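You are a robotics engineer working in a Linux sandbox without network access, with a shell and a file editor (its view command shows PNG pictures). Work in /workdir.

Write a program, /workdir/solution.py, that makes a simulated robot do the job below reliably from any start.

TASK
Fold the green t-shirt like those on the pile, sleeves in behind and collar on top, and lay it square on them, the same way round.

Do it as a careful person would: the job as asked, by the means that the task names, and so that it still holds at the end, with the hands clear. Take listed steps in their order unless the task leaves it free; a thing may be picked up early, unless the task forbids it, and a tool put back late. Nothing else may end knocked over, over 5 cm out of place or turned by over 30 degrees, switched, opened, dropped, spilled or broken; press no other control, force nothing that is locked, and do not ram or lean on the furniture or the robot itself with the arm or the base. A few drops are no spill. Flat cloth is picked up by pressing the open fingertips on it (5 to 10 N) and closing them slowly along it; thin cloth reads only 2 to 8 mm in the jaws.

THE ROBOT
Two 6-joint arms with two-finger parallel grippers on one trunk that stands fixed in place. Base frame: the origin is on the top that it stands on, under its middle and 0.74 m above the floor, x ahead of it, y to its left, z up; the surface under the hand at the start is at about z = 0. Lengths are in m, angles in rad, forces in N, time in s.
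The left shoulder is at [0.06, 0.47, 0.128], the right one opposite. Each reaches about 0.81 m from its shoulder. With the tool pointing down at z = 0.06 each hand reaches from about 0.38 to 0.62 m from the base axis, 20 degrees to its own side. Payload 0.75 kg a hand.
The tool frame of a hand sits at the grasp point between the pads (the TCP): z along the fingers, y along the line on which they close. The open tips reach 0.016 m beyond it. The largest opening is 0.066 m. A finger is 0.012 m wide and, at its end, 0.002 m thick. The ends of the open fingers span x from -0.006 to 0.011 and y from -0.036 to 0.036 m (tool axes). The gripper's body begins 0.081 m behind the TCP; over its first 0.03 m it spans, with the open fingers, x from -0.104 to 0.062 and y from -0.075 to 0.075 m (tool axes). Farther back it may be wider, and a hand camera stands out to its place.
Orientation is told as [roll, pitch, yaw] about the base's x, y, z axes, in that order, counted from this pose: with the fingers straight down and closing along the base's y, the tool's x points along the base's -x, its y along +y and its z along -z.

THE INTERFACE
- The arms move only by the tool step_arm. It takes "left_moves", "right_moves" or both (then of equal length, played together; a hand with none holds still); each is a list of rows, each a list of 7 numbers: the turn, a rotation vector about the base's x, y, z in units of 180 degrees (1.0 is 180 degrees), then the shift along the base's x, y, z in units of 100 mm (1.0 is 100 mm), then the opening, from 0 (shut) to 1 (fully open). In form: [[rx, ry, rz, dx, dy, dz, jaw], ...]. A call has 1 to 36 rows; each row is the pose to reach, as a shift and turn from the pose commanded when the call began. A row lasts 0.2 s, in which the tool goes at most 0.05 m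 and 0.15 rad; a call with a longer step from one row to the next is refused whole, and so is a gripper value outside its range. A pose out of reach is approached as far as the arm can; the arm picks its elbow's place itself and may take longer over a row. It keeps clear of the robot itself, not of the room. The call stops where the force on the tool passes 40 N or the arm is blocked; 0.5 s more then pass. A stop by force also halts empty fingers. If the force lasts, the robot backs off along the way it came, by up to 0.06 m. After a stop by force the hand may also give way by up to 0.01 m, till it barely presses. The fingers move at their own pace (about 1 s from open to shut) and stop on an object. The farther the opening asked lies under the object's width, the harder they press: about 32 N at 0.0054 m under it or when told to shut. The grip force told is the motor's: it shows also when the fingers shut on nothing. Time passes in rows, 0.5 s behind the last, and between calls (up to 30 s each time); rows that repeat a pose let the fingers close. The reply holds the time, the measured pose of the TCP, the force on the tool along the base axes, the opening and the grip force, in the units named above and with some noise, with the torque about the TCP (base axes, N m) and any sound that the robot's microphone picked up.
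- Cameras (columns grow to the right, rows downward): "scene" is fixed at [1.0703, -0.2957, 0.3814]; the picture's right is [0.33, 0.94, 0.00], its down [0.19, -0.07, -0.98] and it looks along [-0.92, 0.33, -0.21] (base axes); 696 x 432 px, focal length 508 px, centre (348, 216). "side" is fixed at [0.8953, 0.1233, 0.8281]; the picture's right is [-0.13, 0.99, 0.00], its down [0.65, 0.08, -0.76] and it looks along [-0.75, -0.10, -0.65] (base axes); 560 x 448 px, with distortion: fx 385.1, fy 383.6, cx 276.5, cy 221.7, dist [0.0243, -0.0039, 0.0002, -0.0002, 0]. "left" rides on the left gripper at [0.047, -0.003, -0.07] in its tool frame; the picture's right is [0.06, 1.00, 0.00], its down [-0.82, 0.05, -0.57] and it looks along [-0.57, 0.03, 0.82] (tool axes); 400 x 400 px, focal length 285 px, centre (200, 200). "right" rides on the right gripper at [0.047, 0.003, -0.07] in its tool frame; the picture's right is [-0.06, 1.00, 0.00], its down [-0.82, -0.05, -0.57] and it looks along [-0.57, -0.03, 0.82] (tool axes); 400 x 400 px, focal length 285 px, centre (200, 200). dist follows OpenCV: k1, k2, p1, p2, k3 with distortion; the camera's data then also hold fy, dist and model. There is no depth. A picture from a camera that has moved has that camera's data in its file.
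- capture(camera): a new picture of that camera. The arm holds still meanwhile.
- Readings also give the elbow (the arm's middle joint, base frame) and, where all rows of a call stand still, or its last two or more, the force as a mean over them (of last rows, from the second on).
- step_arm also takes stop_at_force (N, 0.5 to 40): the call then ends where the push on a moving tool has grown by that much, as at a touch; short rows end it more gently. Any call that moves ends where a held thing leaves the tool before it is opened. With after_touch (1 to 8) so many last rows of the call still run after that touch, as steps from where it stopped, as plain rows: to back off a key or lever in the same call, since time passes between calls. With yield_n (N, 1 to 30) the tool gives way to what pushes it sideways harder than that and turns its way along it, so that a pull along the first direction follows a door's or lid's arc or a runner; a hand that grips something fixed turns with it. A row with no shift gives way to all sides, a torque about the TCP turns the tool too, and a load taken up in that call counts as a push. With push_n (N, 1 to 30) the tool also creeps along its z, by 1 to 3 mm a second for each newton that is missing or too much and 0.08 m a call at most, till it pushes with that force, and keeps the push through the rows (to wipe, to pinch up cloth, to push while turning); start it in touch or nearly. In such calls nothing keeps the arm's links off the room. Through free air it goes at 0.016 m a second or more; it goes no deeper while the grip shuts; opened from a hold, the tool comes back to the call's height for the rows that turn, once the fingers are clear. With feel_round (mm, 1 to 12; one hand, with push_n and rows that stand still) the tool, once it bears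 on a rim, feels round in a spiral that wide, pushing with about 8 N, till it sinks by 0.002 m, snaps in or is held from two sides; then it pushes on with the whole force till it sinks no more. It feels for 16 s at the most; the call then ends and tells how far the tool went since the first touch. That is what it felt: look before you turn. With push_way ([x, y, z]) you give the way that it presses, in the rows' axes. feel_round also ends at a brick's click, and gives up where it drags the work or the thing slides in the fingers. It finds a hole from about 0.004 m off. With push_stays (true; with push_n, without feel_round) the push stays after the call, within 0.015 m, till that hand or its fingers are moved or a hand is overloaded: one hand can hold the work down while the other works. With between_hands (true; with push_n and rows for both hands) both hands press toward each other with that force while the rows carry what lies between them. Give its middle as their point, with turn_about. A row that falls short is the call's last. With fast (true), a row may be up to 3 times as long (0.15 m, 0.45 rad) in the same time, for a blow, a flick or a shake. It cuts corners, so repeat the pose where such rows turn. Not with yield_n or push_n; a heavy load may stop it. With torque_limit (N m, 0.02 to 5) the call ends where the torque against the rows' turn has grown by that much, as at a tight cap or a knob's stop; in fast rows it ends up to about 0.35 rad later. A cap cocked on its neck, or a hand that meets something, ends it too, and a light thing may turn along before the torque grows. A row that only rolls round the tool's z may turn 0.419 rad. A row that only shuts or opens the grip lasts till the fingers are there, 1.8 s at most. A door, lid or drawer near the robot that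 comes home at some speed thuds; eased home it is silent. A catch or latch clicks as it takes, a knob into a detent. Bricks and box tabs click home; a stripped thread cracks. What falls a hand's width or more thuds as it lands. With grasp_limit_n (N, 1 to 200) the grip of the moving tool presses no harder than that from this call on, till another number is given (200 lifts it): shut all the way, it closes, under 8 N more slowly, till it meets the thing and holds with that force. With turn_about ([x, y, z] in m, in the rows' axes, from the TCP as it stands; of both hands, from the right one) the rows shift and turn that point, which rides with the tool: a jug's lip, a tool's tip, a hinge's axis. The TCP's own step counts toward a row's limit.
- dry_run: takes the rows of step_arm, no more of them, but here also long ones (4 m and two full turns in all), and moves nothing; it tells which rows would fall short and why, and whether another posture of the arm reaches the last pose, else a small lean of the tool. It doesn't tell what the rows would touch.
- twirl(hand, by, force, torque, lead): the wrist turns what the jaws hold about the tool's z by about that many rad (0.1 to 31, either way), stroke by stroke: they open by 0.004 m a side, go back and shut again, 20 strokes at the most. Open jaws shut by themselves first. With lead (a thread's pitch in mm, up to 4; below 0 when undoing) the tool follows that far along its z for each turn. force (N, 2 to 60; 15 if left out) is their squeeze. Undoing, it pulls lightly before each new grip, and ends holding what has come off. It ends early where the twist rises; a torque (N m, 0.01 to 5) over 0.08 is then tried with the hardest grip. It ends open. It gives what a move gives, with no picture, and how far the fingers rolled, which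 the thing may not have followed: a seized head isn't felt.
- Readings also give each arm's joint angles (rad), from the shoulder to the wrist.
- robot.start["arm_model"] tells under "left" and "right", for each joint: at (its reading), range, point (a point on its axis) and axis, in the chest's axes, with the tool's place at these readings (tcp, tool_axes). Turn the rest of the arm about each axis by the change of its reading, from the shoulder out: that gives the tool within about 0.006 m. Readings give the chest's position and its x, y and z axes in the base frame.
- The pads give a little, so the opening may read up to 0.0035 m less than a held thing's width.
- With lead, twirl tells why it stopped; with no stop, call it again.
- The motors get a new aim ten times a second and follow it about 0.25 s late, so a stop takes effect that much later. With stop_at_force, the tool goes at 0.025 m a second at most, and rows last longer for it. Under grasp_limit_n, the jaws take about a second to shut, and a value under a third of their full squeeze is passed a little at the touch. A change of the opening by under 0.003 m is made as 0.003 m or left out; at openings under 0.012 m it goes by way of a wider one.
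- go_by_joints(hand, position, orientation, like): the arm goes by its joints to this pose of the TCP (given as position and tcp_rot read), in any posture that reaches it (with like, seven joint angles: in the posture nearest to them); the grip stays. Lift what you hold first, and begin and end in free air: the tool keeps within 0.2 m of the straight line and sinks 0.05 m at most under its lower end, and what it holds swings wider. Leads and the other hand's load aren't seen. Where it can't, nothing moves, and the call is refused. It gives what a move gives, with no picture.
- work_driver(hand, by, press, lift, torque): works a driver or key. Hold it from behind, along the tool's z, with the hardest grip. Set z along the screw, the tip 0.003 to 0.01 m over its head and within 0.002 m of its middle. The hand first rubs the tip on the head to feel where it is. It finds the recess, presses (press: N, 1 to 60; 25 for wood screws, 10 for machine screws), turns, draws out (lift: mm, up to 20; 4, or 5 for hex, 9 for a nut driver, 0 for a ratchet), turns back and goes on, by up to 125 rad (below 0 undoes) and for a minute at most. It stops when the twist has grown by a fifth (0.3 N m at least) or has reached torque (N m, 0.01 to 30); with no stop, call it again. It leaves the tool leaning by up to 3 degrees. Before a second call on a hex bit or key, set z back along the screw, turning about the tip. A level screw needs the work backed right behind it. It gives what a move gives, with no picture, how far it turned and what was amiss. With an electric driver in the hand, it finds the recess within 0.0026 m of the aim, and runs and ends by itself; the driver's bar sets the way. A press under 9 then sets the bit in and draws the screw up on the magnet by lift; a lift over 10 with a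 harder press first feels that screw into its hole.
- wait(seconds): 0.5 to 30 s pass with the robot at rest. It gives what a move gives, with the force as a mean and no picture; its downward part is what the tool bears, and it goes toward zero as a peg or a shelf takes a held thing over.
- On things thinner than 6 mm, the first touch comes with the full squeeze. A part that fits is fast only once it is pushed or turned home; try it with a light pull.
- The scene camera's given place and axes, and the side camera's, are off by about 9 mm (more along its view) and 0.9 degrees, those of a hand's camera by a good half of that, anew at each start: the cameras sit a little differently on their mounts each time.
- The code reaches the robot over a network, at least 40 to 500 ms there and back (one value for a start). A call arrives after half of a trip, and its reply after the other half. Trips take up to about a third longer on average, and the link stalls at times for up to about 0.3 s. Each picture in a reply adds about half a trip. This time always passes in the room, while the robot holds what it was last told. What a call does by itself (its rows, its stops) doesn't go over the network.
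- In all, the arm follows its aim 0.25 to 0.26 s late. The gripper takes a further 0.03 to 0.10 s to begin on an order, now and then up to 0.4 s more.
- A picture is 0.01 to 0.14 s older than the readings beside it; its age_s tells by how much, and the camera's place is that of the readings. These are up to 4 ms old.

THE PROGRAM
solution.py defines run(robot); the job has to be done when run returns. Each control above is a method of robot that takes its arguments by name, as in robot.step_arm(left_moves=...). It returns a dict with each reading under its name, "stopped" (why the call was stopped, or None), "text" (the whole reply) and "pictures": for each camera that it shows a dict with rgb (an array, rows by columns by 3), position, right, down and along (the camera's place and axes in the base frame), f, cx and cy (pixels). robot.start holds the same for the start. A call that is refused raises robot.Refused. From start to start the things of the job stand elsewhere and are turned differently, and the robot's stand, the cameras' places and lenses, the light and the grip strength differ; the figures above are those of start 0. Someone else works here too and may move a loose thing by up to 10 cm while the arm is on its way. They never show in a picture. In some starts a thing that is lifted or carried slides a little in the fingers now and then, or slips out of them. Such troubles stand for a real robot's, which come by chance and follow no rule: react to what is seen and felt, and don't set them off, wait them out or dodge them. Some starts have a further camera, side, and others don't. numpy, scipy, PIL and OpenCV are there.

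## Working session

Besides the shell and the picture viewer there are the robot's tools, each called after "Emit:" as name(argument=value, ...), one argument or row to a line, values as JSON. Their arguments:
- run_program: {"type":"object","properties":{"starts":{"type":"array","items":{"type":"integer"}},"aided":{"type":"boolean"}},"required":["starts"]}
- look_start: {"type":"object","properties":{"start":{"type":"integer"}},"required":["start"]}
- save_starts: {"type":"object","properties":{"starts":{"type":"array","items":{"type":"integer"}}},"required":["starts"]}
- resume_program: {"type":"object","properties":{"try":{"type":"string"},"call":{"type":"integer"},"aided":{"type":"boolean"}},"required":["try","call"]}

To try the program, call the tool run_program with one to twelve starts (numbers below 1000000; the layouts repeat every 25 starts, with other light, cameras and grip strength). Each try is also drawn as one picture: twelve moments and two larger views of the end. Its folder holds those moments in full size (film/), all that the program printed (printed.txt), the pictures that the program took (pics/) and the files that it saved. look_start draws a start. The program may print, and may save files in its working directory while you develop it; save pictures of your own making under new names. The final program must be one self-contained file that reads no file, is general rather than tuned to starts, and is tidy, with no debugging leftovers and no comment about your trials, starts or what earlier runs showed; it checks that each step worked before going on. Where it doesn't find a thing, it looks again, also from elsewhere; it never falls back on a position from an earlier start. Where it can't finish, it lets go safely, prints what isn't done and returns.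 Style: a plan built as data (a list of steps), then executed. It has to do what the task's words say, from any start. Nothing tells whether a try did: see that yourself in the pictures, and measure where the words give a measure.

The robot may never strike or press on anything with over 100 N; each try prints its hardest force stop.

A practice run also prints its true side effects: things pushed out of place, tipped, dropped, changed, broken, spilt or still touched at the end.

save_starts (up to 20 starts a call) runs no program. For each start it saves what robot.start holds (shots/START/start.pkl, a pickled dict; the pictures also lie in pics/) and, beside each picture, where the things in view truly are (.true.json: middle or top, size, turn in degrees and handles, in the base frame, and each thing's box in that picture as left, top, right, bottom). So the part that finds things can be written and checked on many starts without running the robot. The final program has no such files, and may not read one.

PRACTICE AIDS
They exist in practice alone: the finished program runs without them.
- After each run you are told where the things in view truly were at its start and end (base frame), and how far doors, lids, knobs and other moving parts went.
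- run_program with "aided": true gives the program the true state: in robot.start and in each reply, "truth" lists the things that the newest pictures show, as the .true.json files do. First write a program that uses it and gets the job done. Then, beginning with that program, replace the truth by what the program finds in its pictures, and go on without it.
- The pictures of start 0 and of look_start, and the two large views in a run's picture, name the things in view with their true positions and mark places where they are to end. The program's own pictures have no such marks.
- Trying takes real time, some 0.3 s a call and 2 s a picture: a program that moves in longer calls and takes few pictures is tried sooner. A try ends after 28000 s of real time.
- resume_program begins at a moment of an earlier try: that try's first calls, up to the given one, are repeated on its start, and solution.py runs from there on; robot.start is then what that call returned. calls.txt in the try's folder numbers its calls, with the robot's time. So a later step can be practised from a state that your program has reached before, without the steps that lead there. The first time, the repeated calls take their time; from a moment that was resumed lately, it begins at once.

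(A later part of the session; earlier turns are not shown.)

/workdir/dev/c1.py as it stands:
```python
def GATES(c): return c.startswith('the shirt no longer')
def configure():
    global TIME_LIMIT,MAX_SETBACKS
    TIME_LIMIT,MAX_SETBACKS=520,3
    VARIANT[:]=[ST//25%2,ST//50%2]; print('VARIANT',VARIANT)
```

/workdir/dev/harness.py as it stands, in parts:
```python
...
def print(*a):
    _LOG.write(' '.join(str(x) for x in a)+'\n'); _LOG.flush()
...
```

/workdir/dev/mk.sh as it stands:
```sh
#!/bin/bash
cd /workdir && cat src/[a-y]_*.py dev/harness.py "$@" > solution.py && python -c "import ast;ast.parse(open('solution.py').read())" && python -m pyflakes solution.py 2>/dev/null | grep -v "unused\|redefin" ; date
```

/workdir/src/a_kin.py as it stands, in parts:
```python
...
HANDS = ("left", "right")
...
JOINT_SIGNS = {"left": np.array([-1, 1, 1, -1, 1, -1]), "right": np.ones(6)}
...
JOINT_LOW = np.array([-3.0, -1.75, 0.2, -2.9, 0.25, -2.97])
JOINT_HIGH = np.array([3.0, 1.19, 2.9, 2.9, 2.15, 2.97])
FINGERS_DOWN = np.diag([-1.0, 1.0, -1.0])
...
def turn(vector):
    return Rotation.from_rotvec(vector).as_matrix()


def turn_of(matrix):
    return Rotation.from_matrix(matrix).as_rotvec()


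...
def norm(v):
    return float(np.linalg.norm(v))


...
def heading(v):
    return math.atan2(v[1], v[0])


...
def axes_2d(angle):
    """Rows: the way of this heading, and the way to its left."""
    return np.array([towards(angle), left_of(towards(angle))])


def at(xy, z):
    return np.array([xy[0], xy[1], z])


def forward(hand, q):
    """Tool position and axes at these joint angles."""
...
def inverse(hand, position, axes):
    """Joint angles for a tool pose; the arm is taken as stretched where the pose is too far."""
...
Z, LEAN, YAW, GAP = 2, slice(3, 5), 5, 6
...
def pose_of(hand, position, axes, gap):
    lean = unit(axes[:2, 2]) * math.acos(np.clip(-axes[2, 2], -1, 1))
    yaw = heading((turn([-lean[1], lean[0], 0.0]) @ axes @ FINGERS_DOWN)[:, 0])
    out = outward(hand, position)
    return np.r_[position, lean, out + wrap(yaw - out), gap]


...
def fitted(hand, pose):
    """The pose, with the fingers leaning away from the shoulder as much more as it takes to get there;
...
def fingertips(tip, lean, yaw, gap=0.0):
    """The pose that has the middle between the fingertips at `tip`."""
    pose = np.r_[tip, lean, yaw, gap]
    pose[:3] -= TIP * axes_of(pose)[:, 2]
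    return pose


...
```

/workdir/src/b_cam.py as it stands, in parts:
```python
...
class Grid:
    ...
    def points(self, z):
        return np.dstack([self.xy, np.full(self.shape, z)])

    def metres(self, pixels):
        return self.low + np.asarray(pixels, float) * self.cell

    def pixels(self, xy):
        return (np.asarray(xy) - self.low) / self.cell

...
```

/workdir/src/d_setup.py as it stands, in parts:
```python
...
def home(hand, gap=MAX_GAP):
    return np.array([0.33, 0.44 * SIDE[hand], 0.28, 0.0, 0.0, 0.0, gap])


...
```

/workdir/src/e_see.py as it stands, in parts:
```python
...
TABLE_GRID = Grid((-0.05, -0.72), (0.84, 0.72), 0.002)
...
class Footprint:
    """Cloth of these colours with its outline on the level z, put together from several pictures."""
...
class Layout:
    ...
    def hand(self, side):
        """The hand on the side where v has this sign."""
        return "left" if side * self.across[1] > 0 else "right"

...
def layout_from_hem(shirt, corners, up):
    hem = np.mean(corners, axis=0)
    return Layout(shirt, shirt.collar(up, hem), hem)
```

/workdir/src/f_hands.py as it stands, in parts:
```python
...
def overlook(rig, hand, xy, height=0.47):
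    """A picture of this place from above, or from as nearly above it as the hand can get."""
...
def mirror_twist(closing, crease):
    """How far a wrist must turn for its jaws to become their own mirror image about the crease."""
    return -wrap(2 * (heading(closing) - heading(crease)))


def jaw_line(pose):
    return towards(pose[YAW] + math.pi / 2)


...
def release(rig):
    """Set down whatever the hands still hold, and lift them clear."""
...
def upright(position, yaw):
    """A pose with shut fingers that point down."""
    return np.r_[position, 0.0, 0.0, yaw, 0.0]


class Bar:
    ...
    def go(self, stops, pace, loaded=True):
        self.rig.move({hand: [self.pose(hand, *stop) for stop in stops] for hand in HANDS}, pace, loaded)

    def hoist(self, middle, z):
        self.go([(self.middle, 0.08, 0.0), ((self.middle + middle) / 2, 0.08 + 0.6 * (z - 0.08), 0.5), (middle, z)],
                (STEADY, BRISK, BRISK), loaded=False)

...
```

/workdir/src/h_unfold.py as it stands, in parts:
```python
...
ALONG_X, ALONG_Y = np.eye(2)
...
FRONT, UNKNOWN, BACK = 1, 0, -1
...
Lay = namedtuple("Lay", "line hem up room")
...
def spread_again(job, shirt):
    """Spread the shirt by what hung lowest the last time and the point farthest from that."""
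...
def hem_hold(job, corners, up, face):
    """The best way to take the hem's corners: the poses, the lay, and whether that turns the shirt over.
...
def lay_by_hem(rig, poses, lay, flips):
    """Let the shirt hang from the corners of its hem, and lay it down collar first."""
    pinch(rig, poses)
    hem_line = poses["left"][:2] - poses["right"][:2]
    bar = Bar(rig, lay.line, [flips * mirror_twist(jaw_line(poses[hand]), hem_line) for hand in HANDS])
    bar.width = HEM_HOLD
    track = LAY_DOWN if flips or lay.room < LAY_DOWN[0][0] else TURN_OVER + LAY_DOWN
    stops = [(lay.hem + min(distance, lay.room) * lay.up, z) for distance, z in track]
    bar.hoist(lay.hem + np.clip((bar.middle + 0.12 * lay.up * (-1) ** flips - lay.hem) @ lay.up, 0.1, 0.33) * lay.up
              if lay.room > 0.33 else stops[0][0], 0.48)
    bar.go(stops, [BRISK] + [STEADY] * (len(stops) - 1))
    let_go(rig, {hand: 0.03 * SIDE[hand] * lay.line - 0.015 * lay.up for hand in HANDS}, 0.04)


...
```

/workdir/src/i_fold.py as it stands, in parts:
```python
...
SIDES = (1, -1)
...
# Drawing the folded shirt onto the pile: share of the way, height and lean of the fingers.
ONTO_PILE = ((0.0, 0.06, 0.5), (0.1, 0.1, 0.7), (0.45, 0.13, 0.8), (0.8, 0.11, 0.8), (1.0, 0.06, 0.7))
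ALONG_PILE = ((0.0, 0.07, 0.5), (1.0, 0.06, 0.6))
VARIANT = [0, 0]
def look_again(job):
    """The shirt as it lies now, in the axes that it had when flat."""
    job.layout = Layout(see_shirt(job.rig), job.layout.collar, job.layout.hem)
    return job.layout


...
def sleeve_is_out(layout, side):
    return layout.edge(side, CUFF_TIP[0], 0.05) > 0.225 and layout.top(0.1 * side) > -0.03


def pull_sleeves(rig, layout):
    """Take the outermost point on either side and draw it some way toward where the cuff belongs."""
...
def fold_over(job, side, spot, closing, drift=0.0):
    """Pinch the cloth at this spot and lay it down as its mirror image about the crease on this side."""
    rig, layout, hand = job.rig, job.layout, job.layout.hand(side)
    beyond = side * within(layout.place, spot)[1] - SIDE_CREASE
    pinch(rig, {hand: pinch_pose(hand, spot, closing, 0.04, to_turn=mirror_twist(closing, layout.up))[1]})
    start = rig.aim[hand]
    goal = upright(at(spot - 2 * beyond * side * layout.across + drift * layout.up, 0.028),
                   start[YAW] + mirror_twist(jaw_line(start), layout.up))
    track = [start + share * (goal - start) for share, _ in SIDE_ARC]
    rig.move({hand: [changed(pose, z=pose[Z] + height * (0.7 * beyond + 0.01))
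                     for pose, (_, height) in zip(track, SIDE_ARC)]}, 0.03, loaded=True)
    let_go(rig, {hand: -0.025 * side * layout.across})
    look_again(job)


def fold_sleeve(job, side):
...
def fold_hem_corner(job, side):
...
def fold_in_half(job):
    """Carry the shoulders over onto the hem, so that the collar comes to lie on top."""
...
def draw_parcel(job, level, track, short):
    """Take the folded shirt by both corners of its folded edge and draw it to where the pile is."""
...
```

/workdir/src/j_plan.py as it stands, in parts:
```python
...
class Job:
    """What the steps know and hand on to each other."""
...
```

```bash
cd /workdir && python - <<'EOF'
p='src/h_unfold.py'; s=open(p).read()
a=s.index("    bar.hoist(lay.hem + np.clip("); b=s.index("    bar.go(stops")
s=s[:a]+"    bar.hoist(lay.hem + min(0.25, lay.room) * lay.up, 0.48)\n"+s[b:]
open(p,'w').write(s)
EOF
cat > dev/mock.py <<'EOF'
exec(open('/workdir/dev/lib.py').read())
class Refused(Exception): pass
class Mock:
    Refused=Refused
    def __init__(s):
        s.p={h:home(h)[:3] for h in HANDS}; s.R={h:FINGERS_DOWN.copy() for h in HANDS}; s.g={h:0.066 for h in HANDS}; s.t=0; s.start=s.read(); s.log=[]
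    def read(s):
        d=dict(t=s.t,stopped=None)
        for h in HANDS:
            q=inverse(h,s.p[h],s.R[h])*JOINT_SIGNS[h]
            d.update({h+'_position':s.p[h],h+'_tcp_rot':Rotation.from_matrix(s.R[h]@FINGERS_DOWN).as_euler('xyz'),h+'_finger_gap':max(s.g[h],0.003),h+'_force':[0,0,0],h+'_joint angles':np.insert(q,2,0)})
        return d
    def step_arm(s,fast=False,**k):
        n=0; P={}
        for h in HANDS:
            if h+'_moves' in k:
                r=np.array(k[h+'_moves']); n=len(r); assert n<=36
                p0,R0=s.p[h],s.R[h]; P[h]=[]
                for row in r:
                    p=p0+row[3:6]/10; R=turn(row[:3]*math.pi)@R0
                    assert norm(p-s.p[h])<=0.05*(3 if fast else 1)+1e-6 and norm(turn_of(R@s.R[h].T))<=0.15*(3 if fast else 1)+1e-6,(norm(p-s.p[h]),norm(turn_of(R@s.R[h].T)))
                    q=inverse(h,p,R)
                    if not (np.all(q>JOINT_LOW-0.03) and np.all(q<JOINT_HIGH+0.03)) or norm(forward(h,q)[0]-p)>0.002: print('   LIMIT',h,p,q)
                    s.p[h],s.R[h],s.g[h]=p,R,row[6]*0.066
        s.t+=0.2*n+0.7
        if VERB: print(f'  t={s.t:.1f} n={n}',*[f'{h[0]} {pose_of(h,s.p[h],s.R[h],s.g[h])}' for h in P])
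        return s.read()
    def capture(s,camera):
        h=camera; return dict(pictures={h:dict(rgb=np.zeros((400,400,3),np.uint8),f=285,cx=200,cy=200,position=s.p[h],right=s.R[h][:,0],down=s.R[h][:,1],along=s.R[h][:,2])})
VERB=True
def foot(poly,place,bee=0):
    g=TABLE_GRID; P=place[:2]+np.array(poly)@axes_2d(place[2]); m=np.zeros(g.shape,np.uint8); cv2.fillPoly(m,[np.int32(np.round(g.pixels(P)))],1); m=m>0
    f=Footprint.__new__(Footprint); f.points=g.xy[m]; f.area=len(f.points)*g.cell**2; f.emblem_area=bee; f.found=f.whole=True; f.centre=f.points.mean(0); f.views=[]
    f.outline=g.metres(max(cv2.findContours(np.uint8(m),cv2.RETR_EXTERNAL,cv2.CHAIN_APPROX_NONE)[0],key=len)[:,0]); return f
def sym(half): return half+[(u,-v) for u,v in half[::-1]]
FLAT=sym([(-0.01,0.02),(0,0.047),(-0.035,0.15),(-0.1,0.245),(-0.175,0.205),(-0.16,0.152),(-0.42,0.152)])
BUNCH=sym([(-0.01,0.02),(0,0.047),(-0.05,0.14),(-0.12,0.2),(-0.175,0.19),(-0.16,0.152),(-0.42,0.152)])
STRIP=sym([(-0.01,0.02),(0,0.047),(-0.015,0.095),(-0.42,0.095)])
PARCEL=sym([(0.112,0.095),(-0.112,0.095)])
EOF
cat > dev/t14.py <<'EOF'
exec(open('/workdir/dev/mock.py').read())
F=int(sys.argv[1]); side=1 if F==2 else -1
job=Job(Mock()); rig=job.rig
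hem,up=(0.145,ALONG_X) if F==2 else (0.59,-ALONG_X)
job.lay=Lay(ALONG_Y,np.array([hem,0.0]),up,0.46); job.sideways=Lay(-side*ALONG_X,np.array([0.32,0.05*side]),-side*ALONG_Y,0.2)
place=np.r_[job.lay.hem+0.41*up,heading(up)]
def see_shirt(rig,z=0): return NOW
for name,pl,face in (('front up in lane',place,FRONT),('back up in lane',place,BACK),('sideways',np.r_[job.sideways.hem+0.41*job.sideways.up,heading(job.sideways.up)],FRONT),('sideways',np.r_[job.sideways.hem+0.41*job.sideways.up,heading(job.sideways.up)],BACK),('reversed',np.r_[job.lay.hem,heading(-up)],FRONT)):
    f=foot(FLAT,pl); c,u,m=f.hem(); poses,lay,flips=hem_hold(job,c,u,face); print(name,face,m,'->',lay is job.lay,flips)
    VERB=False; t=rig.reading['t']; lay_by_hem(rig,poses,lay,flips); print('    ',rig.aim,rig.reading['t']-t); release(rig)
f=foot(FLAT,np.r_[0.3,0.2,1.0]); spread_again(job,f); print('spread',rig.aim); release(rig)
NOW=foot(BUNCH,place); job.layout=layout_from_hem(NOW,*NOW.hem()[:2]); VERB=True; print('PULL'); pull_sleeves(rig,job.layout)
NOW=foot(FLAT,place); job.layout=layout_from_hem(NOW,*NOW.hem()[:2]); print(job.layout.collar,job.layout.length,[sleeve_is_out(job.layout,s) for s in SIDES])
for v in (0,1):
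    VARIANT[0]=v
    for s in SIDES:
        VERB=False; fold_sleeve(job,s); print('sleeve',v,s,rig.aim[job.layout.hand(s)]); fold_hem_corner(job,s); print('hem',v,s,rig.aim[job.layout.hand(s)])
VERB=True
NOW=foot(STRIP,place); look_again(job); NOW=foot(PARCEL,np.r_[job.lay.hem+0.09*up,heading(-up)],0.003); print('HALF'); fold_in_half(job)
job.pile=np.r_[job.lay.hem+0.35*up+[0,0.01],heading(-up)+0.05]; print('DRAW'); draw_parcel(job,0.0,ONTO_PILE,0.004)
for h in HANDS: overlook(rig,h,job.pile[:2])
EOF
python dev/t14.py 2 2>&1 | cut -c1-200; python dev/t14.py 1 2>&1 | cut -c1-200
```

```text
front up in lane 1 0.02993421052631562 -> False True
     {'left': array([ 0.152,  0.065,  0.04 ,  0.   ,  0.   , -2.375,  0.04 ]), 'right': array([0.488, 0.065, 0.04 , 0.307, 0.395, 2.337, 0.04 ])} 18.3
back up in lane -1 0.02993421052631562 -> True False
     {'left': array([ 0.13 ,  0.168,  0.04 ,  0.   ,  0.   , -2.337,  0.04 ]), 'right': array([ 0.13 , -0.168,  0.04 ,  0.   ,  0.   ,  2.375,  0.04 ])} 22.0
sideways 1 0.010197368421052566 -> True True
     {'left': array([ 0.13 ,  0.168,  0.04 ,  0.   ,  0.   , -2.385,  0.04 ]), 'right': array([ 0.13 , -0.168,  0.04 ,  0.   ,  0.   , -0.214,  0.04 ])} 18.1
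sideways -1 0.010197368421052566 -> True False
     {'left': array([0.13 , 0.168, 0.04 , 0.   , 0.   , 0.785, 0.04 ]), 'right': array([ 0.13 , -0.168,  0.04 ,  0.   ,  0.   ,  2.356,  0.04 ])} 23.400000000000006
reversed 1 0.03486842105263144 -> True True
     {'left': array([0.13 , 0.168, 0.04 , 0.   , 0.   , 0.804, 0.04 ]), 'right': array([ 0.13 , -0.168,  0.04 ,  0.   ,  0.   , -0.767,  0.04 ])} 17.900000000000006
spread {'left': array([ 0.22 ,  0.27 ,  0.035,  0.   ,  0.   , -0.426,  0.   ]), 'right': array([ 0.22 , -0.27 ,  0.035,  0.   ,  0.   ,  3.29 ,  0.   ])}
PULL
  t=134.0 n=12 l [ 0.43   0.186  0.051 -0.     0.    -0.268  0.04 ] r [ 0.43  -0.186  0.051  0.     0.     0.271  0.04 ]
  t=135.3 n=3 l [ 0.43   0.186  0.02  -0.     0.    -0.268  0.04 ] r [ 0.43  -0.186  0.02   0.     0.     0.271  0.04 ]
  t=137.0 n=5 l [ 0.43   0.186  0.02  -0.     0.    -0.268  0.   ] r [ 0.43  -0.186  0.02   0.     0.     0.271  0.   ]
  t=138.1 n=2 l [ 0.43   0.186  0.05  -0.     0.    -0.268  0.   ] r [ 0.43  -0.186  0.05   0.     0.     0.271  0.   ]
  t=139.0 n=1 l [ 0.436  0.197  0.05  -0.     0.    -0.268  0.   ] r [ 0.436 -0.197  0.05   0.     0.     0.271  0.   ]
  t=139.9 n=1 l [ 0.442  0.209  0.05  -0.     0.    -0.268  0.   ] r [ 0.442 -0.209  0.05   0.     0.     0.271  0.   ]
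  t=140.8 n=1 l [ 0.448  0.221  0.05  -0.     0.    -0.268  0.   ] r [ 0.448 -0.221  0.05   0.     0.     0.271  0.   ]
  t=141.9 n=2 l [ 0.448  0.221  0.025 -0.     0.    -0.268  0.   ] r [ 0.448 -0.221  0.025  0.     0.     0.271  0.   ]
  t=142.8 n=1 l [ 0.448  0.221  0.025 -0.     0.    -0.268  0.04 ] r [ 0.448 -0.221  0.025  0.     0.     0.271  0.04 ]
  t=143.9 n=2 l [ 0.448  0.246  0.04  -0.     0.    -0.268  0.04 ] r [ 0.448 -0.246  0.04   0.     0.     0.271  0.04 ]
[ 0.553 -0.   ] 0.4193249802116207 [np.True_, np.True_]
sleeve 0 1 [ 0.45  -0.077  0.043  0.261 -0.354 -2.907  0.03 ]
hem 0 1 [ 0.138  0.013  0.043  0.     0.    -0.786  0.03 ]
sleeve 0 -1 [0.451 0.078 0.043 0.261 0.354 2.909 0.03 ]
hem 0 -1 [ 0.138 -0.013  0.043  0.     0.     0.785  0.03 ]
sleeve 1 1 [ 0.43  -0.064  0.043  0.192 -0.269 -2.062  0.03 ]
hem 1 1 [ 0.151  0.013  0.043  0.     0.    -1.572  0.03 ]
sleeve 1 -1 [0.43  0.063 0.043 0.186 0.26  2.06  0.03 ]
hem 1 -1 [ 0.151 -0.013  0.043  0.     0.     1.57   0.03 ]
HALF
  t=257.9 n=3 r [ 0.151 -0.013  0.13  -0.    -0.     1.57   0.03 ]
  t=260.4 n=9 l [ 0.528  0.09   0.055 -0.    -0.25  -0.001  0.04 ] r [ 0.528 -0.092  0.055  0.     0.25  -0.001  0.04 ]
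  t=261.7 n=3 l [ 0.528  0.09   0.024 -0.    -0.25  -0.001  0.04 ] r [ 0.528 -0.092  0.024  0.     0.25  -0.001  0.04 ]
  t=263.4 n=5 l [ 0.528  0.09   0.024 -0.    -0.25  -0.001  0.   ] r [ 0.528 -0.092  0.024  0.     0.25  -0.001  0.   ]
  t=271.3 n=36 l [ 0.144  0.094  0.037 -0.    -0.5   -2.801  0.   ] r [ 0.144 -0.095  0.037  0.     0.5    2.799  0.   ]
  t=272.2 n=1 l [ 0.144  0.094  0.037 -0.    -0.5   -2.801  0.025] r [ 0.144 -0.095  0.037  0.     0.5    2.799  0.025]
  t=273.3 n=2 l [ 0.144  0.129  0.052 -0.    -0.5   -2.801  0.025] r [ 0.144 -0.13   0.052  0.     0.5    2.799  0.025]
  t=274.6 n=3 l [ 0.144  0.129  0.17  -0.    -0.5   -2.801  0.025] r [ 0.144 -0.13   0.17   0.     0.5    2.799  0.025]
DRAW
  t=277.7 n=12 l [ 0.332  0.086  0.056 -0.009 -0.25  -0.037  0.045] r [ 0.326 -0.088  0.056  0.009  0.25  -0.037  0.045]
  t=279.0 n=3 l [ 0.332  0.086  0.025 -0.009 -0.25  -0.037  0.045] r [ 0.326 -0.088  0.025  0.009  0.25  -0.037  0.045]
  t=280.7 n=5 l [ 0.332  0.086  0.025 -0.009 -0.25  -0.037  0.   ] r [ 0.326 -0.088  0.025  0.009  0.25  -0.037  0.   ]
  t=286.2 n=24 l [ 0.581  0.111  0.072  0.035 -0.699  0.05   0.   ] r [ 0.59  -0.076  0.072  0.013  0.735  0.05   0.   ]
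  t=287.1 n=1 l [ 0.581  0.111  0.072  0.035 -0.699  0.05   0.025] r [ 0.59  -0.076  0.072  0.013  0.735  0.05   0.025]
  t=288.2 n=2 l [ 0.579  0.146  0.087  0.035 -0.699  0.05   0.025] r [ 0.592 -0.111  0.087  0.013  0.735  0.05   0.025]
  t=289.5 n=3 l [ 0.579  0.146  0.17   0.035 -0.699  0.05   0.025] r [ 0.592 -0.111  0.17   0.063  0.769  0.05   0.025]
  t=291.2 n=5 r [ 0.33  -0.44   0.28  -0.    -0.    -0.     0.066]
  t=294.7 n=14 l [ 0.464  0.048  0.392  0.769 -0.585 -3.754  0.066]
  t=298.4 n=15 l [ 0.33   0.44   0.28  -0.     0.     0.     0.066]
  t=302.1 n=15 r [ 0.465 -0.029  0.392  0.767  0.586  3.752  0.066]
front up in lane 1 0.0361842105263156 -> False False
     {'left': array([ 0.488, -0.065,  0.04 ,  0.307, -0.395, -2.375,  0.04 ]), 'right': array([ 0.152, -0.065,  0.04 ,  0.   ,  0.   , -0.804,  0.04 ])} 16.700000000000003
back up in lane -1 0.0361842105263156 -> True False
     {'left': array([ 0.605,  0.168,  0.04 ,  0.161, -0.101, -0.804,  0.04 ]), 'right': array([ 0.605, -0.168,  0.04 ,  0.161,  0.101,  0.767,  0.04 ])} 21.400000000000002
sideways 1 0.010197368421052566 -> True True
     {'left': array([ 0.605,  0.168,  0.04 ,  0.161, -0.101, -3.472,  0.04 ]), 'right': array([ 0.605, -0.168,  0.04 ,  0.161,  0.101,  0.785,  0.04 ])} 17.9
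sideways -1 0.010197368421052566 -> True False
     {'left': array([ 0.605,  0.168,  0.04 ,  0.161, -0.101, -0.214,  0.04 ]), 'right': array([ 0.605, -0.168,  0.04 ,  0.161,  0.101,  0.756,  0.04 ])} 22.800000000000004
reversed 1 0.03585526315789467 -> True True
     {'left': array([ 0.605,  0.168,  0.04 ,  0.161, -0.101, -0.785,  0.04 ]), 'right': array([ 0.605, -0.168,  0.04 ,  0.161,  0.101,  0.785,  0.04 ])} 16.700000000000003
spread {'left': array([ 0.22 ,  0.27 ,  0.035,  0.   ,  0.   , -0.426,  0.   ]), 'right': array([ 0.22 , -0.27 ,  0.035,  0.   ,  0.   ,  3.29 ,  0.   ])}
PULL
  t=129.4 n=13 l [ 0.304  0.186  0.051  0.    -0.     0.265  0.04 ] r [ 0.304 -0.186  0.051 -0.    -0.    -0.267  0.04 ]
  t=130.7 n=3 l [ 0.304  0.186  0.02   0.    -0.     0.265  0.04 ] r [ 0.304 -0.186  0.02   0.     0.    -0.267  0.04 ]
  t=132.4 n=5 l [ 0.304  0.186  0.02   0.    -0.     0.265  0.   ] r [ 0.304 -0.186  0.02   0.     0.    -0.267  0.   ]
  t=133.5 n=2 l [ 0.304  0.186  0.05   0.    -0.     0.265  0.   ] r [ 0.304 -0.186  0.05   0.     0.    -0.267  0.   ]
  t=134.4 n=1 l [ 0.298  0.197  0.05   0.    -0.     0.265  0.   ] r [ 0.298 -0.198  0.05   0.     0.    -0.267  0.   ]
  t=135.3 n=1 l [ 0.292  0.209  0.05   0.    -0.     0.265  0.   ] r [ 0.292 -0.21   0.05   0.     0.    -0.267  0.   ]
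  t=136.2 n=1 l [ 0.286  0.221  0.05   0.    -0.     0.265  0.   ] r [ 0.286 -0.222  0.05   0.     0.    -0.267  0.   ]
  t=137.3 n=2 l [ 0.286  0.221  0.025  0.    -0.     0.265  0.   ] r [ 0.286 -0.222  0.025  0.     0.    -0.267  0.   ]
  t=138.2 n=1 l [ 0.286  0.221  0.025  0.    -0.     0.265  0.04 ] r [ 0.286 -0.222  0.025  0.     0.    -0.267  0.04 ]
  t=139.3 n=2 l [ 0.286  0.246  0.04   0.    -0.     0.265  0.04 ] r [ 0.287 -0.247  0.04   0.     0.    -0.267  0.04 ]
[ 0.181 -0.   ] 0.4193249333602639 [np.True_, np.True_]
sleeve 0 1 [0.283 0.078 0.043 0.015 0.037 0.23  0.03 ]
hem 0 1 [ 0.596 -0.013  0.043  0.473  0.385  2.357  0.03 ]
sleeve 0 -1 [ 0.284 -0.077  0.043  0.015 -0.037 -0.234  0.03 ]
hem 0 -1 [ 0.596  0.013  0.043  0.473 -0.385 -2.355  0.03 ]
sleeve 1 1 [0.304 0.063 0.043 0.004 0.009 1.081 0.03 ]
hem 1 1 [ 0.583 -0.013  0.043  0.43   0.359  1.572  0.03 ]
sleeve 1 -1 [ 0.304 -0.064  0.043  0.008 -0.018 -1.079  0.03 ]
hem 1 -1 [ 0.583  0.013  0.043  0.43  -0.359 -1.57   0.03 ]
HALF
  t=259.3 n=3 l [ 0.583  0.013  0.13   0.498 -0.418 -1.57   0.03 ]
  t=262.6 n=13 l [ 0.206  0.09   0.055  0.    -0.25  -3.141  0.04 ] r [ 0.206 -0.092  0.055 -0.     0.25   3.142  0.04 ]
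  t=263.9 n=3 l [ 0.206  0.09   0.024  0.    -0.25  -3.141  0.04 ] r [ 0.206 -0.092  0.024 -0.     0.25   3.142  0.04 ]
  t=265.6 n=5 l [ 0.206  0.09   0.024  0.    -0.25  -3.141  0.   ] r [ 0.206 -0.092  0.024 -0.     0.25   3.142  0.   ]
  t=273.5 n=36 l [ 0.576  0.094  0.06   0.021 -0.539 -0.341  0.   ] r [ 0.577 -0.096  0.06   0.02   0.539  0.342  0.   ]
  t=274.4 n=1 l [ 0.59   0.094  0.037  0.041 -0.529 -0.341  0.   ] r [ 0.59  -0.095  0.037  0.04   0.529  0.342  0.   ]
  t=275.3 n=1 l [ 0.59   0.094  0.037  0.041 -0.529 -0.341  0.025] r [ 0.59  -0.095  0.037  0.04   0.529  0.342  0.025]
  t=276.4 n=2 l [ 0.59   0.129  0.052  0.041 -0.529 -0.341  0.025] r [ 0.59  -0.13   0.052  0.04   0.529  0.342  0.025]
  t=277.7 n=3 l [ 0.59   0.129  0.17   0.117 -0.578 -0.341  0.025] r [ 0.59  -0.13   0.17   0.116  0.577  0.342  0.025]
DRAW
  t=279.6 n=6 l [ 0.408  0.086  0.056 -0.009 -0.25  -0.037  0.045] r [ 0.402 -0.088  0.056  0.009  0.25  -0.037  0.045]
  t=280.9 n=3 l [ 0.408  0.086  0.025 -0.009 -0.25  -0.037  0.045] r [ 0.402 -0.088  0.025  0.009  0.25  -0.037  0.045]
  t=282.6 n=5 l [ 0.408  0.086  0.025 -0.009 -0.25  -0.037  0.   ] r [ 0.402 -0.088  0.025  0.009  0.25  -0.037  0.   ]
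   LIMIT left [0.145 0.096 0.072] [-1.262 -0.067  2.395 -0.911  0.21  -0.471]
  t=287.9 n=23 l [ 0.145  0.096  0.072  0.035 -0.699  0.05   0.   ] r [ 0.154 -0.091  0.072 -0.035  0.699  0.05   0.   ]
   LIMIT left [0.145 0.096 0.072] [-1.262 -0.067  2.395 -0.911  0.21  -0.471]
  t=288.8 n=1 l [ 0.145  0.096  0.072  0.035 -0.699  0.05   0.025] r [ 0.154 -0.091  0.072 -0.035  0.699  0.05   0.025]
  t=289.9 n=2 l [ 0.143  0.131  0.087  0.035 -0.699  0.05   0.025] r [ 0.156 -0.126  0.087 -0.035  0.699  0.05   0.025]
  t=291.2 n=3 l [ 0.143  0.131  0.17   0.035 -0.699  0.05   0.025] r [ 0.156 -0.126  0.17  -0.035  0.699  0.05   0.025]
  t=292.9 n=5 r [ 0.33  -0.44   0.28   0.    -0.     0.     0.066]
  t=296.4 n=14 l [ 0.25  -0.004  0.388  0.47  -0.647 -4.084  0.066]
  t=300.1 n=15 l [ 0.33   0.44   0.28  -0.    -0.     0.     0.066]
  t=303.8 n=15 r [0.25  0.024 0.388 0.47  0.647 4.084 0.066]
```

```bash
cd /workdir && python - <<'EOF'
p='src/i_fold.py'; s=open(p).read()
s=s.replace("(0.45, 0.13, 0.8), (0.8, 0.11, 0.8), (1.0, 0.06, 0.7))","(0.45, 0.13, 0.75), (0.8, 0.11, 0.7), (1.0, 0.06, 0.58))").replace("(1.0, 0.06, 0.6))","(1.0, 0.06, 0.55))")
s=s.replace("""    goal = upright(at(spot - 2 * beyond * side * layout.across + drift * layout.up, 0.028),
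                   start[YAW] + mirror_twist(jaw_line(start), layout.up))
""","""    tip = at(spot - 2 * beyond * side * layout.across + drift * layout.up, 0.012)
    yaw = start[YAW] + mirror_twist(jaw_line(start), layout.up)
    goal = fingertips(tip, fitted(hand, fingertips(tip, (0.0, 0.0), yaw))[LEAN], yaw)
""")
open(p,'w').write(s)
EOF
python dev/t14.py 1 2>&1 | grep -E "LIMIT|^hem|^sleeve|Error"; dev/mk.sh dev/e8.py dev/c1.py
```

```text
sleeve 0 1 [0.283 0.078 0.043 0.015 0.037 0.23  0.03 ]
hem 0 1 [ 0.59  -0.018  0.041  0.435  0.353  2.357  0.03 ]
sleeve 0 -1 [ 0.284 -0.077  0.043  0.015 -0.037 -0.234  0.03 ]
hem 0 -1 [ 0.59   0.018  0.041  0.443 -0.359 -2.355  0.03 ]
sleeve 1 1 [0.304 0.063 0.043 0.004 0.009 1.081 0.03 ]
hem 1 1 [ 0.577 -0.018  0.041  0.4    0.332  1.572  0.03 ]
sleeve 1 -1 [ 0.304 -0.064  0.043  0.008 -0.018 -1.079  0.03 ]
hem 1 -1 [ 0.578  0.018  0.041  0.4   -0.332 -1.57   0.03 ]
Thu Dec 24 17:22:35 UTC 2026
```

Emit:
run_program(
  starts=[3,14,9,33,41,40,60,68,62,92,94,97],
  aided=true,
)

```text
start 3: the program ran to its end; ended at 164 s after 83 calls; force stops 0; side effects: none; picture: runs/018_start3/film.png
truly, at the start (base frame, m): green t-shirt middle [0.324, -0.153, 0.029], its own corners (two of the hem, then the upper outer ends) [[0.372, -0.141, 0.001], [0.324, -0.14, 0.001], [0.27, -0.075, 0.002], [0.345, -0.254, 0.005]], the middle of its top edge [0.273, -0.176, 0.002], 21% lying open; folded t-shirt middle [0.307, 0.483, 0.031], turned 91.0 degrees; folded t-shirt middle [0.309, 0.48, 0.01], turned 89.0 degrees
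truly, at the end (base frame, m): green t-shirt middle [0.26, 0.027, 0.008], its own corners (two of the hem, then the upper outer ends) [[0.412, -0.031, 0.002], [0.287, 0.213, 0.002], [0.34, 0.214, 0.005], [0.201, -0.164, 0.021]], the middle of its top edge [0.337, -0.017, 0.024], 47% lying open

start 14: the program ran to its end; ended at 246 s after 115 calls; force stops 0; side effects: none; picture: runs/018_start14/film.png
truly, at the start (base frame, m): green t-shirt middle [0.278, 0.267, 0.029], its own corners (two of the hem, then the upper outer ends) [[0.238, 0.239, 0.001], [0.283, 0.255, 0.001], [0.357, 0.214, 0.002], [0.222, 0.353, 0.005]], the middle of its top edge [0.317, 0.307, 0.002], 22% lying open; folded t-shirt middle [0.293, -0.383, 0.031], turned -89.0 degrees; folded t-shirt middle [0.291, -0.38, 0.01], turned -91.0 degrees
truly, at the end (base frame, m): green t-shirt middle [0.256, -0.016, 0.01], its own corners (two of the hem, then the upper outer ends) [[0.408, 0.176, 0.013], [0.409, -0.106, 0.002], [0.252, -0.184, 0.012], [0.24, 0.168, 0.009]], the middle of its top edge [0.281, -0.057, 0.012], 54% lying open

start 9: the program ran to its end; ended at 400 s after 197 calls; force stops 0; side effects: none; picture: runs/018_start9/film.png
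truly, at the start (base frame, m): green t-shirt middle [0.13, -0.055, 0.029], its own corners (two of the hem, then the upper outer ends) [[0.179, -0.063, 0.001], [0.135, -0.043, 0.001], [0.111, 0.038, 0.002], [0.11, -0.156, 0.005]], the middle of its top edge [0.074, -0.056, 0.002], 21% lying open; folded t-shirt middle [0.559, 0.407, 0.031], turned 46.0 degrees; folded t-shirt middle [0.557, 0.404, 0.01], turned 44.0 degrees
truly, at the end (base frame, m): green t-shirt middle [0.29, 0.014, 0.009], its own corners (two of the hem, then the upper outer ends) [[0.423, 0.14, 0.001], [0.499, -0.104, 0.008], [0.196, -0.194, 0.006], [0.259, 0.181, 0.005]], the middle of its top edge [0.289, 0.013, 0.01], 67% lying open

start 33: the program ran to its end; ended at 207 s after 101 calls; force stops 0; side effects: none; picture: runs/018_start33/film.png
truly, at the start (base frame, m): green t-shirt middle [0.418, -0.06, 0.029], its own corners (two of the hem, then the upper outer ends) [[0.466, -0.071, 0.001], [0.424, -0.048, 0.001], [0.404, 0.034, 0.002], [0.393, -0.16, 0.005]], the middle of its top edge [0.362, -0.058, 0.002], 22% lying open
truly, at the end (base frame, m): green t-shirt middle [0.296, 0.016, 0.008], its own corners (two of the hem, then the upper outer ends) [[0.483, 0.167, 0.012], [0.49, -0.141, 0.003], [0.214, -0.215, 0.008], [0.209, 0.198, 0.021]], the middle of its top edge [0.283, 0.016, 0.006], 68% lying open

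start 41: the program ran to its end; ended at 194 s after 99 calls; force stops 0; side effects: none; picture: runs/018_start41/film.png
truly, at the start (base frame, m): green t-shirt middle [0.349, 0.226, 0.029], its own corners (two of the hem, then the upper outer ends) [[0.302, 0.211, 0.001], [0.35, 0.214, 0.001], [0.409, 0.153, 0.002], [0.32, 0.325, 0.005]], the middle of its top edge [0.398, 0.254, 0.002], 22% lying open; folded t-shirt middle [0.293, -0.383, 0.031], turned -89.0 degrees; folded t-shirt middle [0.291, -0.38, 0.01], turned -91.0 degrees
truly, at the end (base frame, m): green t-shirt middle [0.277, 0.011, 0.008], its own corners (two of the hem, then the upper outer ends) [[0.478, 0.149, 0.002], [0.433, -0.144, 0.01], [0.224, -0.19, 0.036], [0.227, 0.243, 0.005]], the middle of its top edge [0.281, 0.0, 0.006], 63% lying open

start 40: the program ran to its end; ended at 182 s after 99 calls; force stops 0; side effects: none; picture: runs/018_start40/film.png
truly, at the start (base frame, m): green t-shirt middle [0.184, 0.008, 0.029], its own corners (two of the hem, then the upper outer ends) [[0.151, -0.03, 0.001], [0.191, -0.002, 0.001], [0.273, -0.023, 0.002], [0.107, 0.078, 0.005]], the middle of its top edge [0.212, 0.057, 0.002], 22% lying open
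truly, at the end (base frame, m): green t-shirt middle [0.313, -0.027, 0.006], its own corners (two of the hem, then the upper outer ends) [[0.519, -0.145, 0.006], [0.508, 0.139, 0.002], [0.233, 0.197, 0.011], [0.238, -0.264, 0.023]], the middle of its top edge [0.278, -0.056, 0.006], 75% lying open

start 60: the program ran to its end; ended at 135 s after 84 calls; force stops 0; side effects: none; picture: runs/018_start60/film.png
truly, at the start (base frame, m): green t-shirt middle [0.345, -0.145, 0.029], its own corners (two of the hem, then the upper outer ends) [[0.395, -0.145, 0.001], [0.348, -0.133, 0.001], [0.31, -0.057, 0.002], [0.343, -0.248, 0.005]], the middle of its top edge [0.29, -0.156, 0.002], 22% lying open; folded t-shirt middle [0.307, 0.483, 0.031], turned 91.0 degrees; folded t-shirt middle [0.309, 0.48, 0.01], turned 89.0 degrees
truly, at the end (base frame, m): green t-shirt middle [0.277, 0.028, 0.008], its own corners (two of the hem, then the upper outer ends) [[0.457, -0.115, 0.002], [0.426, 0.138, 0.002], [0.229, 0.236, 0.018], [0.222, -0.169, 0.02]], the middle of its top edge [0.187, 0.057, 0.014], 66% lying open

start 68: the program ran to its end; ended at 141 s after 85 calls; force stops 0; side effects: none; picture: runs/018_start68/film.png
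truly, at the start (base frame, m): green t-shirt middle [0.39, 0.235, 0.029], its own corners (two of the hem, then the upper outer ends) [[0.343, 0.221, 0.001], [0.391, 0.223, 0.001], [0.449, 0.161, 0.002], [0.363, 0.335, 0.005]], the middle of its top edge [0.44, 0.262, 0.002], 21% lying open
truly, at the end (base frame, m): green t-shirt middle [0.29, 0.005, 0.008], its own corners (two of the hem, then the upper outer ends) [[0.46, 0.171, 0.009], [0.507, -0.113, 0.005], [0.215, -0.24, 0.02], [0.186, 0.172, 0.023]], the middle of its top edge [0.253, -0.001, 0.004], 73% lying open

start 62: the program ran to its end; ended at 211 s after 99 calls; force stops 0; side effects: none; picture: runs/018_start62/film.png
truly, at the start (base frame, m): green t-shirt middle [0.37, -0.149, 0.029], its own corners (two of the hem, then the upper outer ends) [[0.418, -0.135, 0.001], [0.369, -0.137, 0.001], [0.311, -0.075, 0.002], [0.397, -0.249, 0.005]], the middle of its top edge [0.321, -0.176, 0.002], 21% lying open
truly, at the end (base frame, m): green t-shirt middle [0.274, 0.041, 0.006], its own corners (two of the hem, then the upper outer ends) [[0.428, -0.105, 0.002], [0.456, 0.171, 0.002], [0.221, 0.271, 0.002], [0.227, -0.191, 0.005]], the middle of its top edge [0.315, 0.044, 0.006], 66% lying open

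start 92: the program ran to its end; ended at 183 s after 109 calls; force stops 0; side effects: none; picture: runs/018_start92/film.png
truly, at the start (base frame, m): green t-shirt middle [0.407, -0.14, 0.029], its own corners (two of the hem, then the upper outer ends) [[0.455, -0.148, 0.001], [0.411, -0.129, 0.001], [0.386, -0.048, 0.002], [0.388, -0.242, 0.005]], the middle of its top edge [0.35, -0.143, 0.002], 22% lying open
truly, at the end (base frame, m): green t-shirt middle [0.261, -0.003, 0.008], its own corners (two of the hem, then the upper outer ends) [[0.423, -0.135, 0.002], [0.433, 0.156, 0.002], [0.222, 0.234, 0.007], [0.208, -0.204, 0.022]], the middle of its top edge [0.289, -0.004, 0.006], 60% lying open

start 94: the program ran to its end; ended at 260 s after 123 calls; force stops 0; side effects: none; picture: runs/018_start94/film.png
truly, at the start (base frame, m): green t-shirt middle [0.35, 0.258, 0.029], its own corners (two of the hem, then the upper outer ends) [[0.302, 0.248, 0.001], [0.35, 0.245, 0.001], [0.402, 0.179, 0.002], [0.332, 0.36, 0.005]], the middle of its top edge [0.402, 0.28, 0.002], 22% lying open; folded t-shirt middle [0.293, -0.383, 0.031], turned -89.0 degrees; folded t-shirt middle [0.291, -0.38, 0.01], turned -91.0 degrees
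truly, at the end (base frame, m): green t-shirt middle [0.274, 0.012, 0.008], its own corners (two of the hem, then the upper outer ends) [[0.475, 0.161, 0.013], [0.428, -0.131, 0.003], [0.236, -0.18, 0.031], [0.211, 0.243, 0.008]], the middle of its top edge [0.267, 0.001, 0.01], 64% lying open

start 97: the program ran to its end; ended at 247 s after 125 calls; force stops 0; side effects: none; picture: runs/018_start97/film.png
truly, at the start (base frame, m): green t-shirt middle [0.14, 0.085, 0.029], its own corners (two of the hem, then the upper outer ends) [[0.111, 0.046, 0.001], [0.148, 0.076, 0.001], [0.231, 0.061, 0.002], [0.059, 0.149, 0.005]], the middle of its top edge [0.164, 0.136, 0.002], 22% lying open
truly, at the end (base frame, m): green t-shirt middle [0.263, -0.045, 0.008], its own corners (two of the hem, then the upper outer ends) [[0.419, 0.099, 0.01], [0.415, -0.153, 0.002], [0.192, -0.275, 0.006], [0.206, 0.173, 0.008]], the middle of its top edge [0.278, -0.06, 0.006], 60% lying open
```

```bash
cd /workdir; for s in 3 60 14; do grep -A14 CRASH runs/018_start$s/log.txt | cut -c1-170; done; for r in runs/018*; do echo == $r; grep -E "^SHIRT|^>>|^!!|setback|CRASH" $r/log.txt | cut -c1-75 | tr '\n' ';' | cut -c1-1200; echo; done
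```

```text
CRASH Traceback (most recent call last):
    return a.size
           ^^^^^^
AttributeError: 'Lay' object has no attribute 'size'

During handling of the above exception, another exception occurred:

Traceback (most recent call last):
  File "solution.py", line 1483, in run
    try: _run(Spy(robot))
         ~~~~^^^^^^^^^^^^
  File "solution.py", line 1397, in run
    for step in execute(job):
                ~~~~~~~^^^^^
CRASH Traceback (most recent call last):
    return a.size
           ^^^^^^
AttributeError: 'Lay' object has no attribute 'size'

During handling of the above exception, another exception occurred:

Traceback (most recent call last):
  File "solution.py", line 1483, in run
    try: _run(Spy(robot))
         ~~~~^^^^^^^^^^^^
  File "solution.py", line 1397, in run
    for step in execute(job):
                ~~~~~~~^^^^^
CRASH Traceback (most recent call last):
    return a.size
           ^^^^^^
AttributeError: 'Lay' object has no attribute 'size'

During handling of the above exception, another exception occurred:

Traceback (most recent call last):
  File "solution.py", line 1483, in run
    try: _run(Spy(robot))
         ~~~~^^^^^^^^^^^^
  File "solution.py", line 1397, in run
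    for step in execute(job):
                ~~~~~~~^^^^^
== runs/018_start14
>> clear_lane;SHIRT #46 t=77.3 area 0.031 bee 0.0000 misfit 0.390 L 0.172 up 1.08 hem [0.;>> spread_by_ends 2;SHIRT #82 t=166.7 area 0.103 bee 0.0000 misfit 0.129 L 0.368 up 1.90 hem [ ;>> spread_again;SHIRT #100 t=208.8 area 0.073 bee 0.0000 misfit 0.184 L 0.214 up 2.18 hem [;>> spread_again;SHIRT #115 t=244.7 area 0.075 bee 0.0000 misfit 0.085 L 0.242 up -2.90 hem ;CRASH Traceback (most recent call last):;

== runs/018_start3
>> clear_lane;SHIRT #46 t=72.0 area 0.030 bee 0.0009 misfit 0.361 L 0.119 up -2.19 hem [ ;>> spread_by_ends 2;SHIRT #83 t=162.6 area 0.068 bee 0.0000 misfit 0.065 L 0.204 up -2.80 hem [;CRASH Traceback (most recent call last):;

== runs/018_start33
>> clear_lane;SHIRT #46 t=74.7 area 0.028 bee 0.0002 misfit 0.415 L 0.129 up -2.31 hem [ ;>> spread_by_ends 2;SHIRT #87 t=173.7 area 0.079 bee 0.0000 misfit 0.208 L 0.258 up -2.04 hem [;>> spread_again;SHIRT #101 t=205.5 area 0.097 bee 0.0000 misfit 0.032 L 0.291 up -3.13 hem ;CRASH Traceback (most recent call last):;

== runs/018_start40
>> clear_lane;SHIRT #46 t=63.4 area 0.030 bee 0.0000 misfit 0.394 L 0.122 up 1.79 hem [ 0;>> spread_by_ends 2;SHIRT #85 t=147.9 area 0.071 bee 0.0000 misfit 0.175 L 0.171 up -3.12 hem [;>> spread_again;SHIRT #99 t=181.7 area 0.108 bee 0.0000 misfit 0.031 L 0.315 up -3.09 hem [;CRASH Traceback (most recent call last):;

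== runs/018_start41
>> clear_lane;SHIRT #46 t=68.5 area 0.033 bee 0.0001 misfit 0.389 L 0.174 up 0.83 hem [0.;>> spread_by_ends 2;SHIRT #85 t=159.9 area 0.084 bee 0.0011 misfit 0.224 L 0.216 up 2.84 hem [ ;>> spread_again;SHIRT #99 t=193.5 area 0.091 bee 0.0000 misfit 0.043 L 0.273 up 3.10 hem [0;CRASH Traceback (most recent call last):;

== runs/018_start60
>> clear_lane;SHIRT #46 t=55.8 area 0.029 bee 0.0011 misfit 0.384 L 0.162 up 1.30 hem [ 0;>> spread_by_ends 2;SHIRT #84 t=135.2 area 0.097 bee 0.0000 misfit 0.074 L 0.283 up 2.96 hem [0;CRASH Traceback (most recent call last):;

== runs/018_start62
>> clear_lane;SHIRT #46 t=77.8 area 0.031 bee 0.0004 misfit 0.363 L 0.133 up -2.15 hem [ ;>> spread_by_ends 2;SHIRT #85 t=172.3 area 0.095 bee 0.0000 misfit 0.160 L 0.407 up -1.80 hem [;>> spread_again;SHIRT #99 t=209.9 area 0.096 bee 0.0000 misfit 0.044 L 0.269 up -3.08 hem [;CRASH Traceback (most recent call last):;

== runs/018_start68
>> clear_lane;SHIRT #46 t=59.5 area 0.017 bee 0.0001 misfit 0.611 L 0.110 up 2.57 hem [0.;>> spread_by_ends 2;SHIRT #85 t=140.8 area 0.104 bee 0.0000 misfit 0.085 L 0.317 up -2.90 hem [;CRASH Traceback (most recent call last):;

== runs/018_start9
>> clear_lane;SHIRT #46 t=60.5 area 0.029 bee 0.0010 misfit 0.407 L 0.120 up -2.36 hem [ ;>> spread_by_ends 2;!! spread_by_ends Trouble('lost sight of the shirt');SHIRT #60 t=90.5 area 0.033 bee 0.0000 misfit 0.243 L 0.128 up 0.98 hem [ 0;>> spread_by_ends 2;!! spread_by_ends Trouble('lost sight of the shirt');SHIRT #85 t=149.8 area 0.026 bee 0.0000 misfit 0.365 L 0.127 up -1.87 hem [;>> spread_by_ends 2;SHIRT #123 t=240.4 area 0.071 bee 0.0016 misfit 0.154 L 0.324 up 2.11 hem [;>> spread_again;SHIRT #137 t=273.7 area 0.084 bee 0.0000 misfit 0.215 L 0.373 up 1.71 hem [;>> spread_again;SHIRT #152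 t=306.2 area 0.053 bee 0.0000 misfit 0.213 L 0.151 up -2.50 hem ;>> spread_again;SHIRT #167 t=335.2 area 0.104 bee 0.0000 misfit 0.155 L 0.346 up -1.86 hem ;>> spread_again;SHIRT #181 t=369.0 area 0.073 bee 0.0000 misfit 0.138 L 0.209 up -2.90 hem ;>> spread_again;SHIRT #197 t=399.2 area 0.095 bee 0.0000 misfit 0.064 L 0.288 up -3.03 hem ;CRASH Traceback (most recent call last):;

== runs/018_start92
>> clear_lane;SHIRT #46 t=57.2 area 0.032 bee 0.0001 misfit 0.322 L 0.140 up -2.66 hem [ ;>> spread_by_ends 2;!! spread_by_ends Miss('the fingers shut on nothing');SHIRT #56 t=74.8 area 0.032 bee 0.0002 misfit 0.325 L 0.147 up -2.74 hem [ ;>> spread_by_ends 2;SHIRT #94 t=150.7 area 0.101 bee 0.0000 misfit 0.172 L 0.315 up 2.66 hem [ ;>> spread_again;SHIRT #109 t=183.1 area 0.088 bee 0.0000 misfit 0.052 L 0.269 up 2.90 hem [;CRASH Traceback (most recent call last):;

== runs/018_start94
>> clear_lane;SHIRT #46 t=74.6 area 0.032 bee 0.0001 misfit 0.363 L 0.159 up 0.67 hem [0.;>> spread_by_ends 2;!! spread_by_ends Miss('the fingers shut on nothing');SHIRT #56 t=96.4 area 0.032 bee 0.0001 misfit 0.361 L 0.158 up 0.66 hem [0.;>> spread_by_ends 2;SHIRT #93 t=188.5 area 0.085 bee 0.0000 misfit 0.264 L 0.383 up 1.79 hem [ ;>> spread_again;SHIRT #108 t=223.6 area 0.067 bee 0.0004 misfit 0.182 L 0.169 up 2.94 hem [;>> spread_again;SHIRT #123 t=258.3 area 0.091 bee 0.0000 misfit 0.047 L 0.279 up -3.14 hem ;CRASH Traceback (most recent call last):;

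== runs/018_start97
>> clear_lane;SHIRT #46 t=66.4 area 0.030 bee 0.0009 misfit 0.373 L 0.144 up 2.03 hem [0.;>> spread_by_ends 2;!! spread_by_ends Trouble('lost sight of the shirt');SHIRT #71 t=120.5 area 0.034 bee 0.0000 misfit 0.241 L 0.136 up -0.40 hem [;>> spread_by_ends 2;SHIRT #110 t=209.9 area 0.096 bee 0.0035 misfit 0.170 L 0.290 up -2.66 hem ;>> spread_again;SHIRT #125 t=246.3 area 0.082 bee 0.0000 misfit 0.074 L 0.240 up -3.05 hem ;CRASH Traceback (most recent call last):;
```

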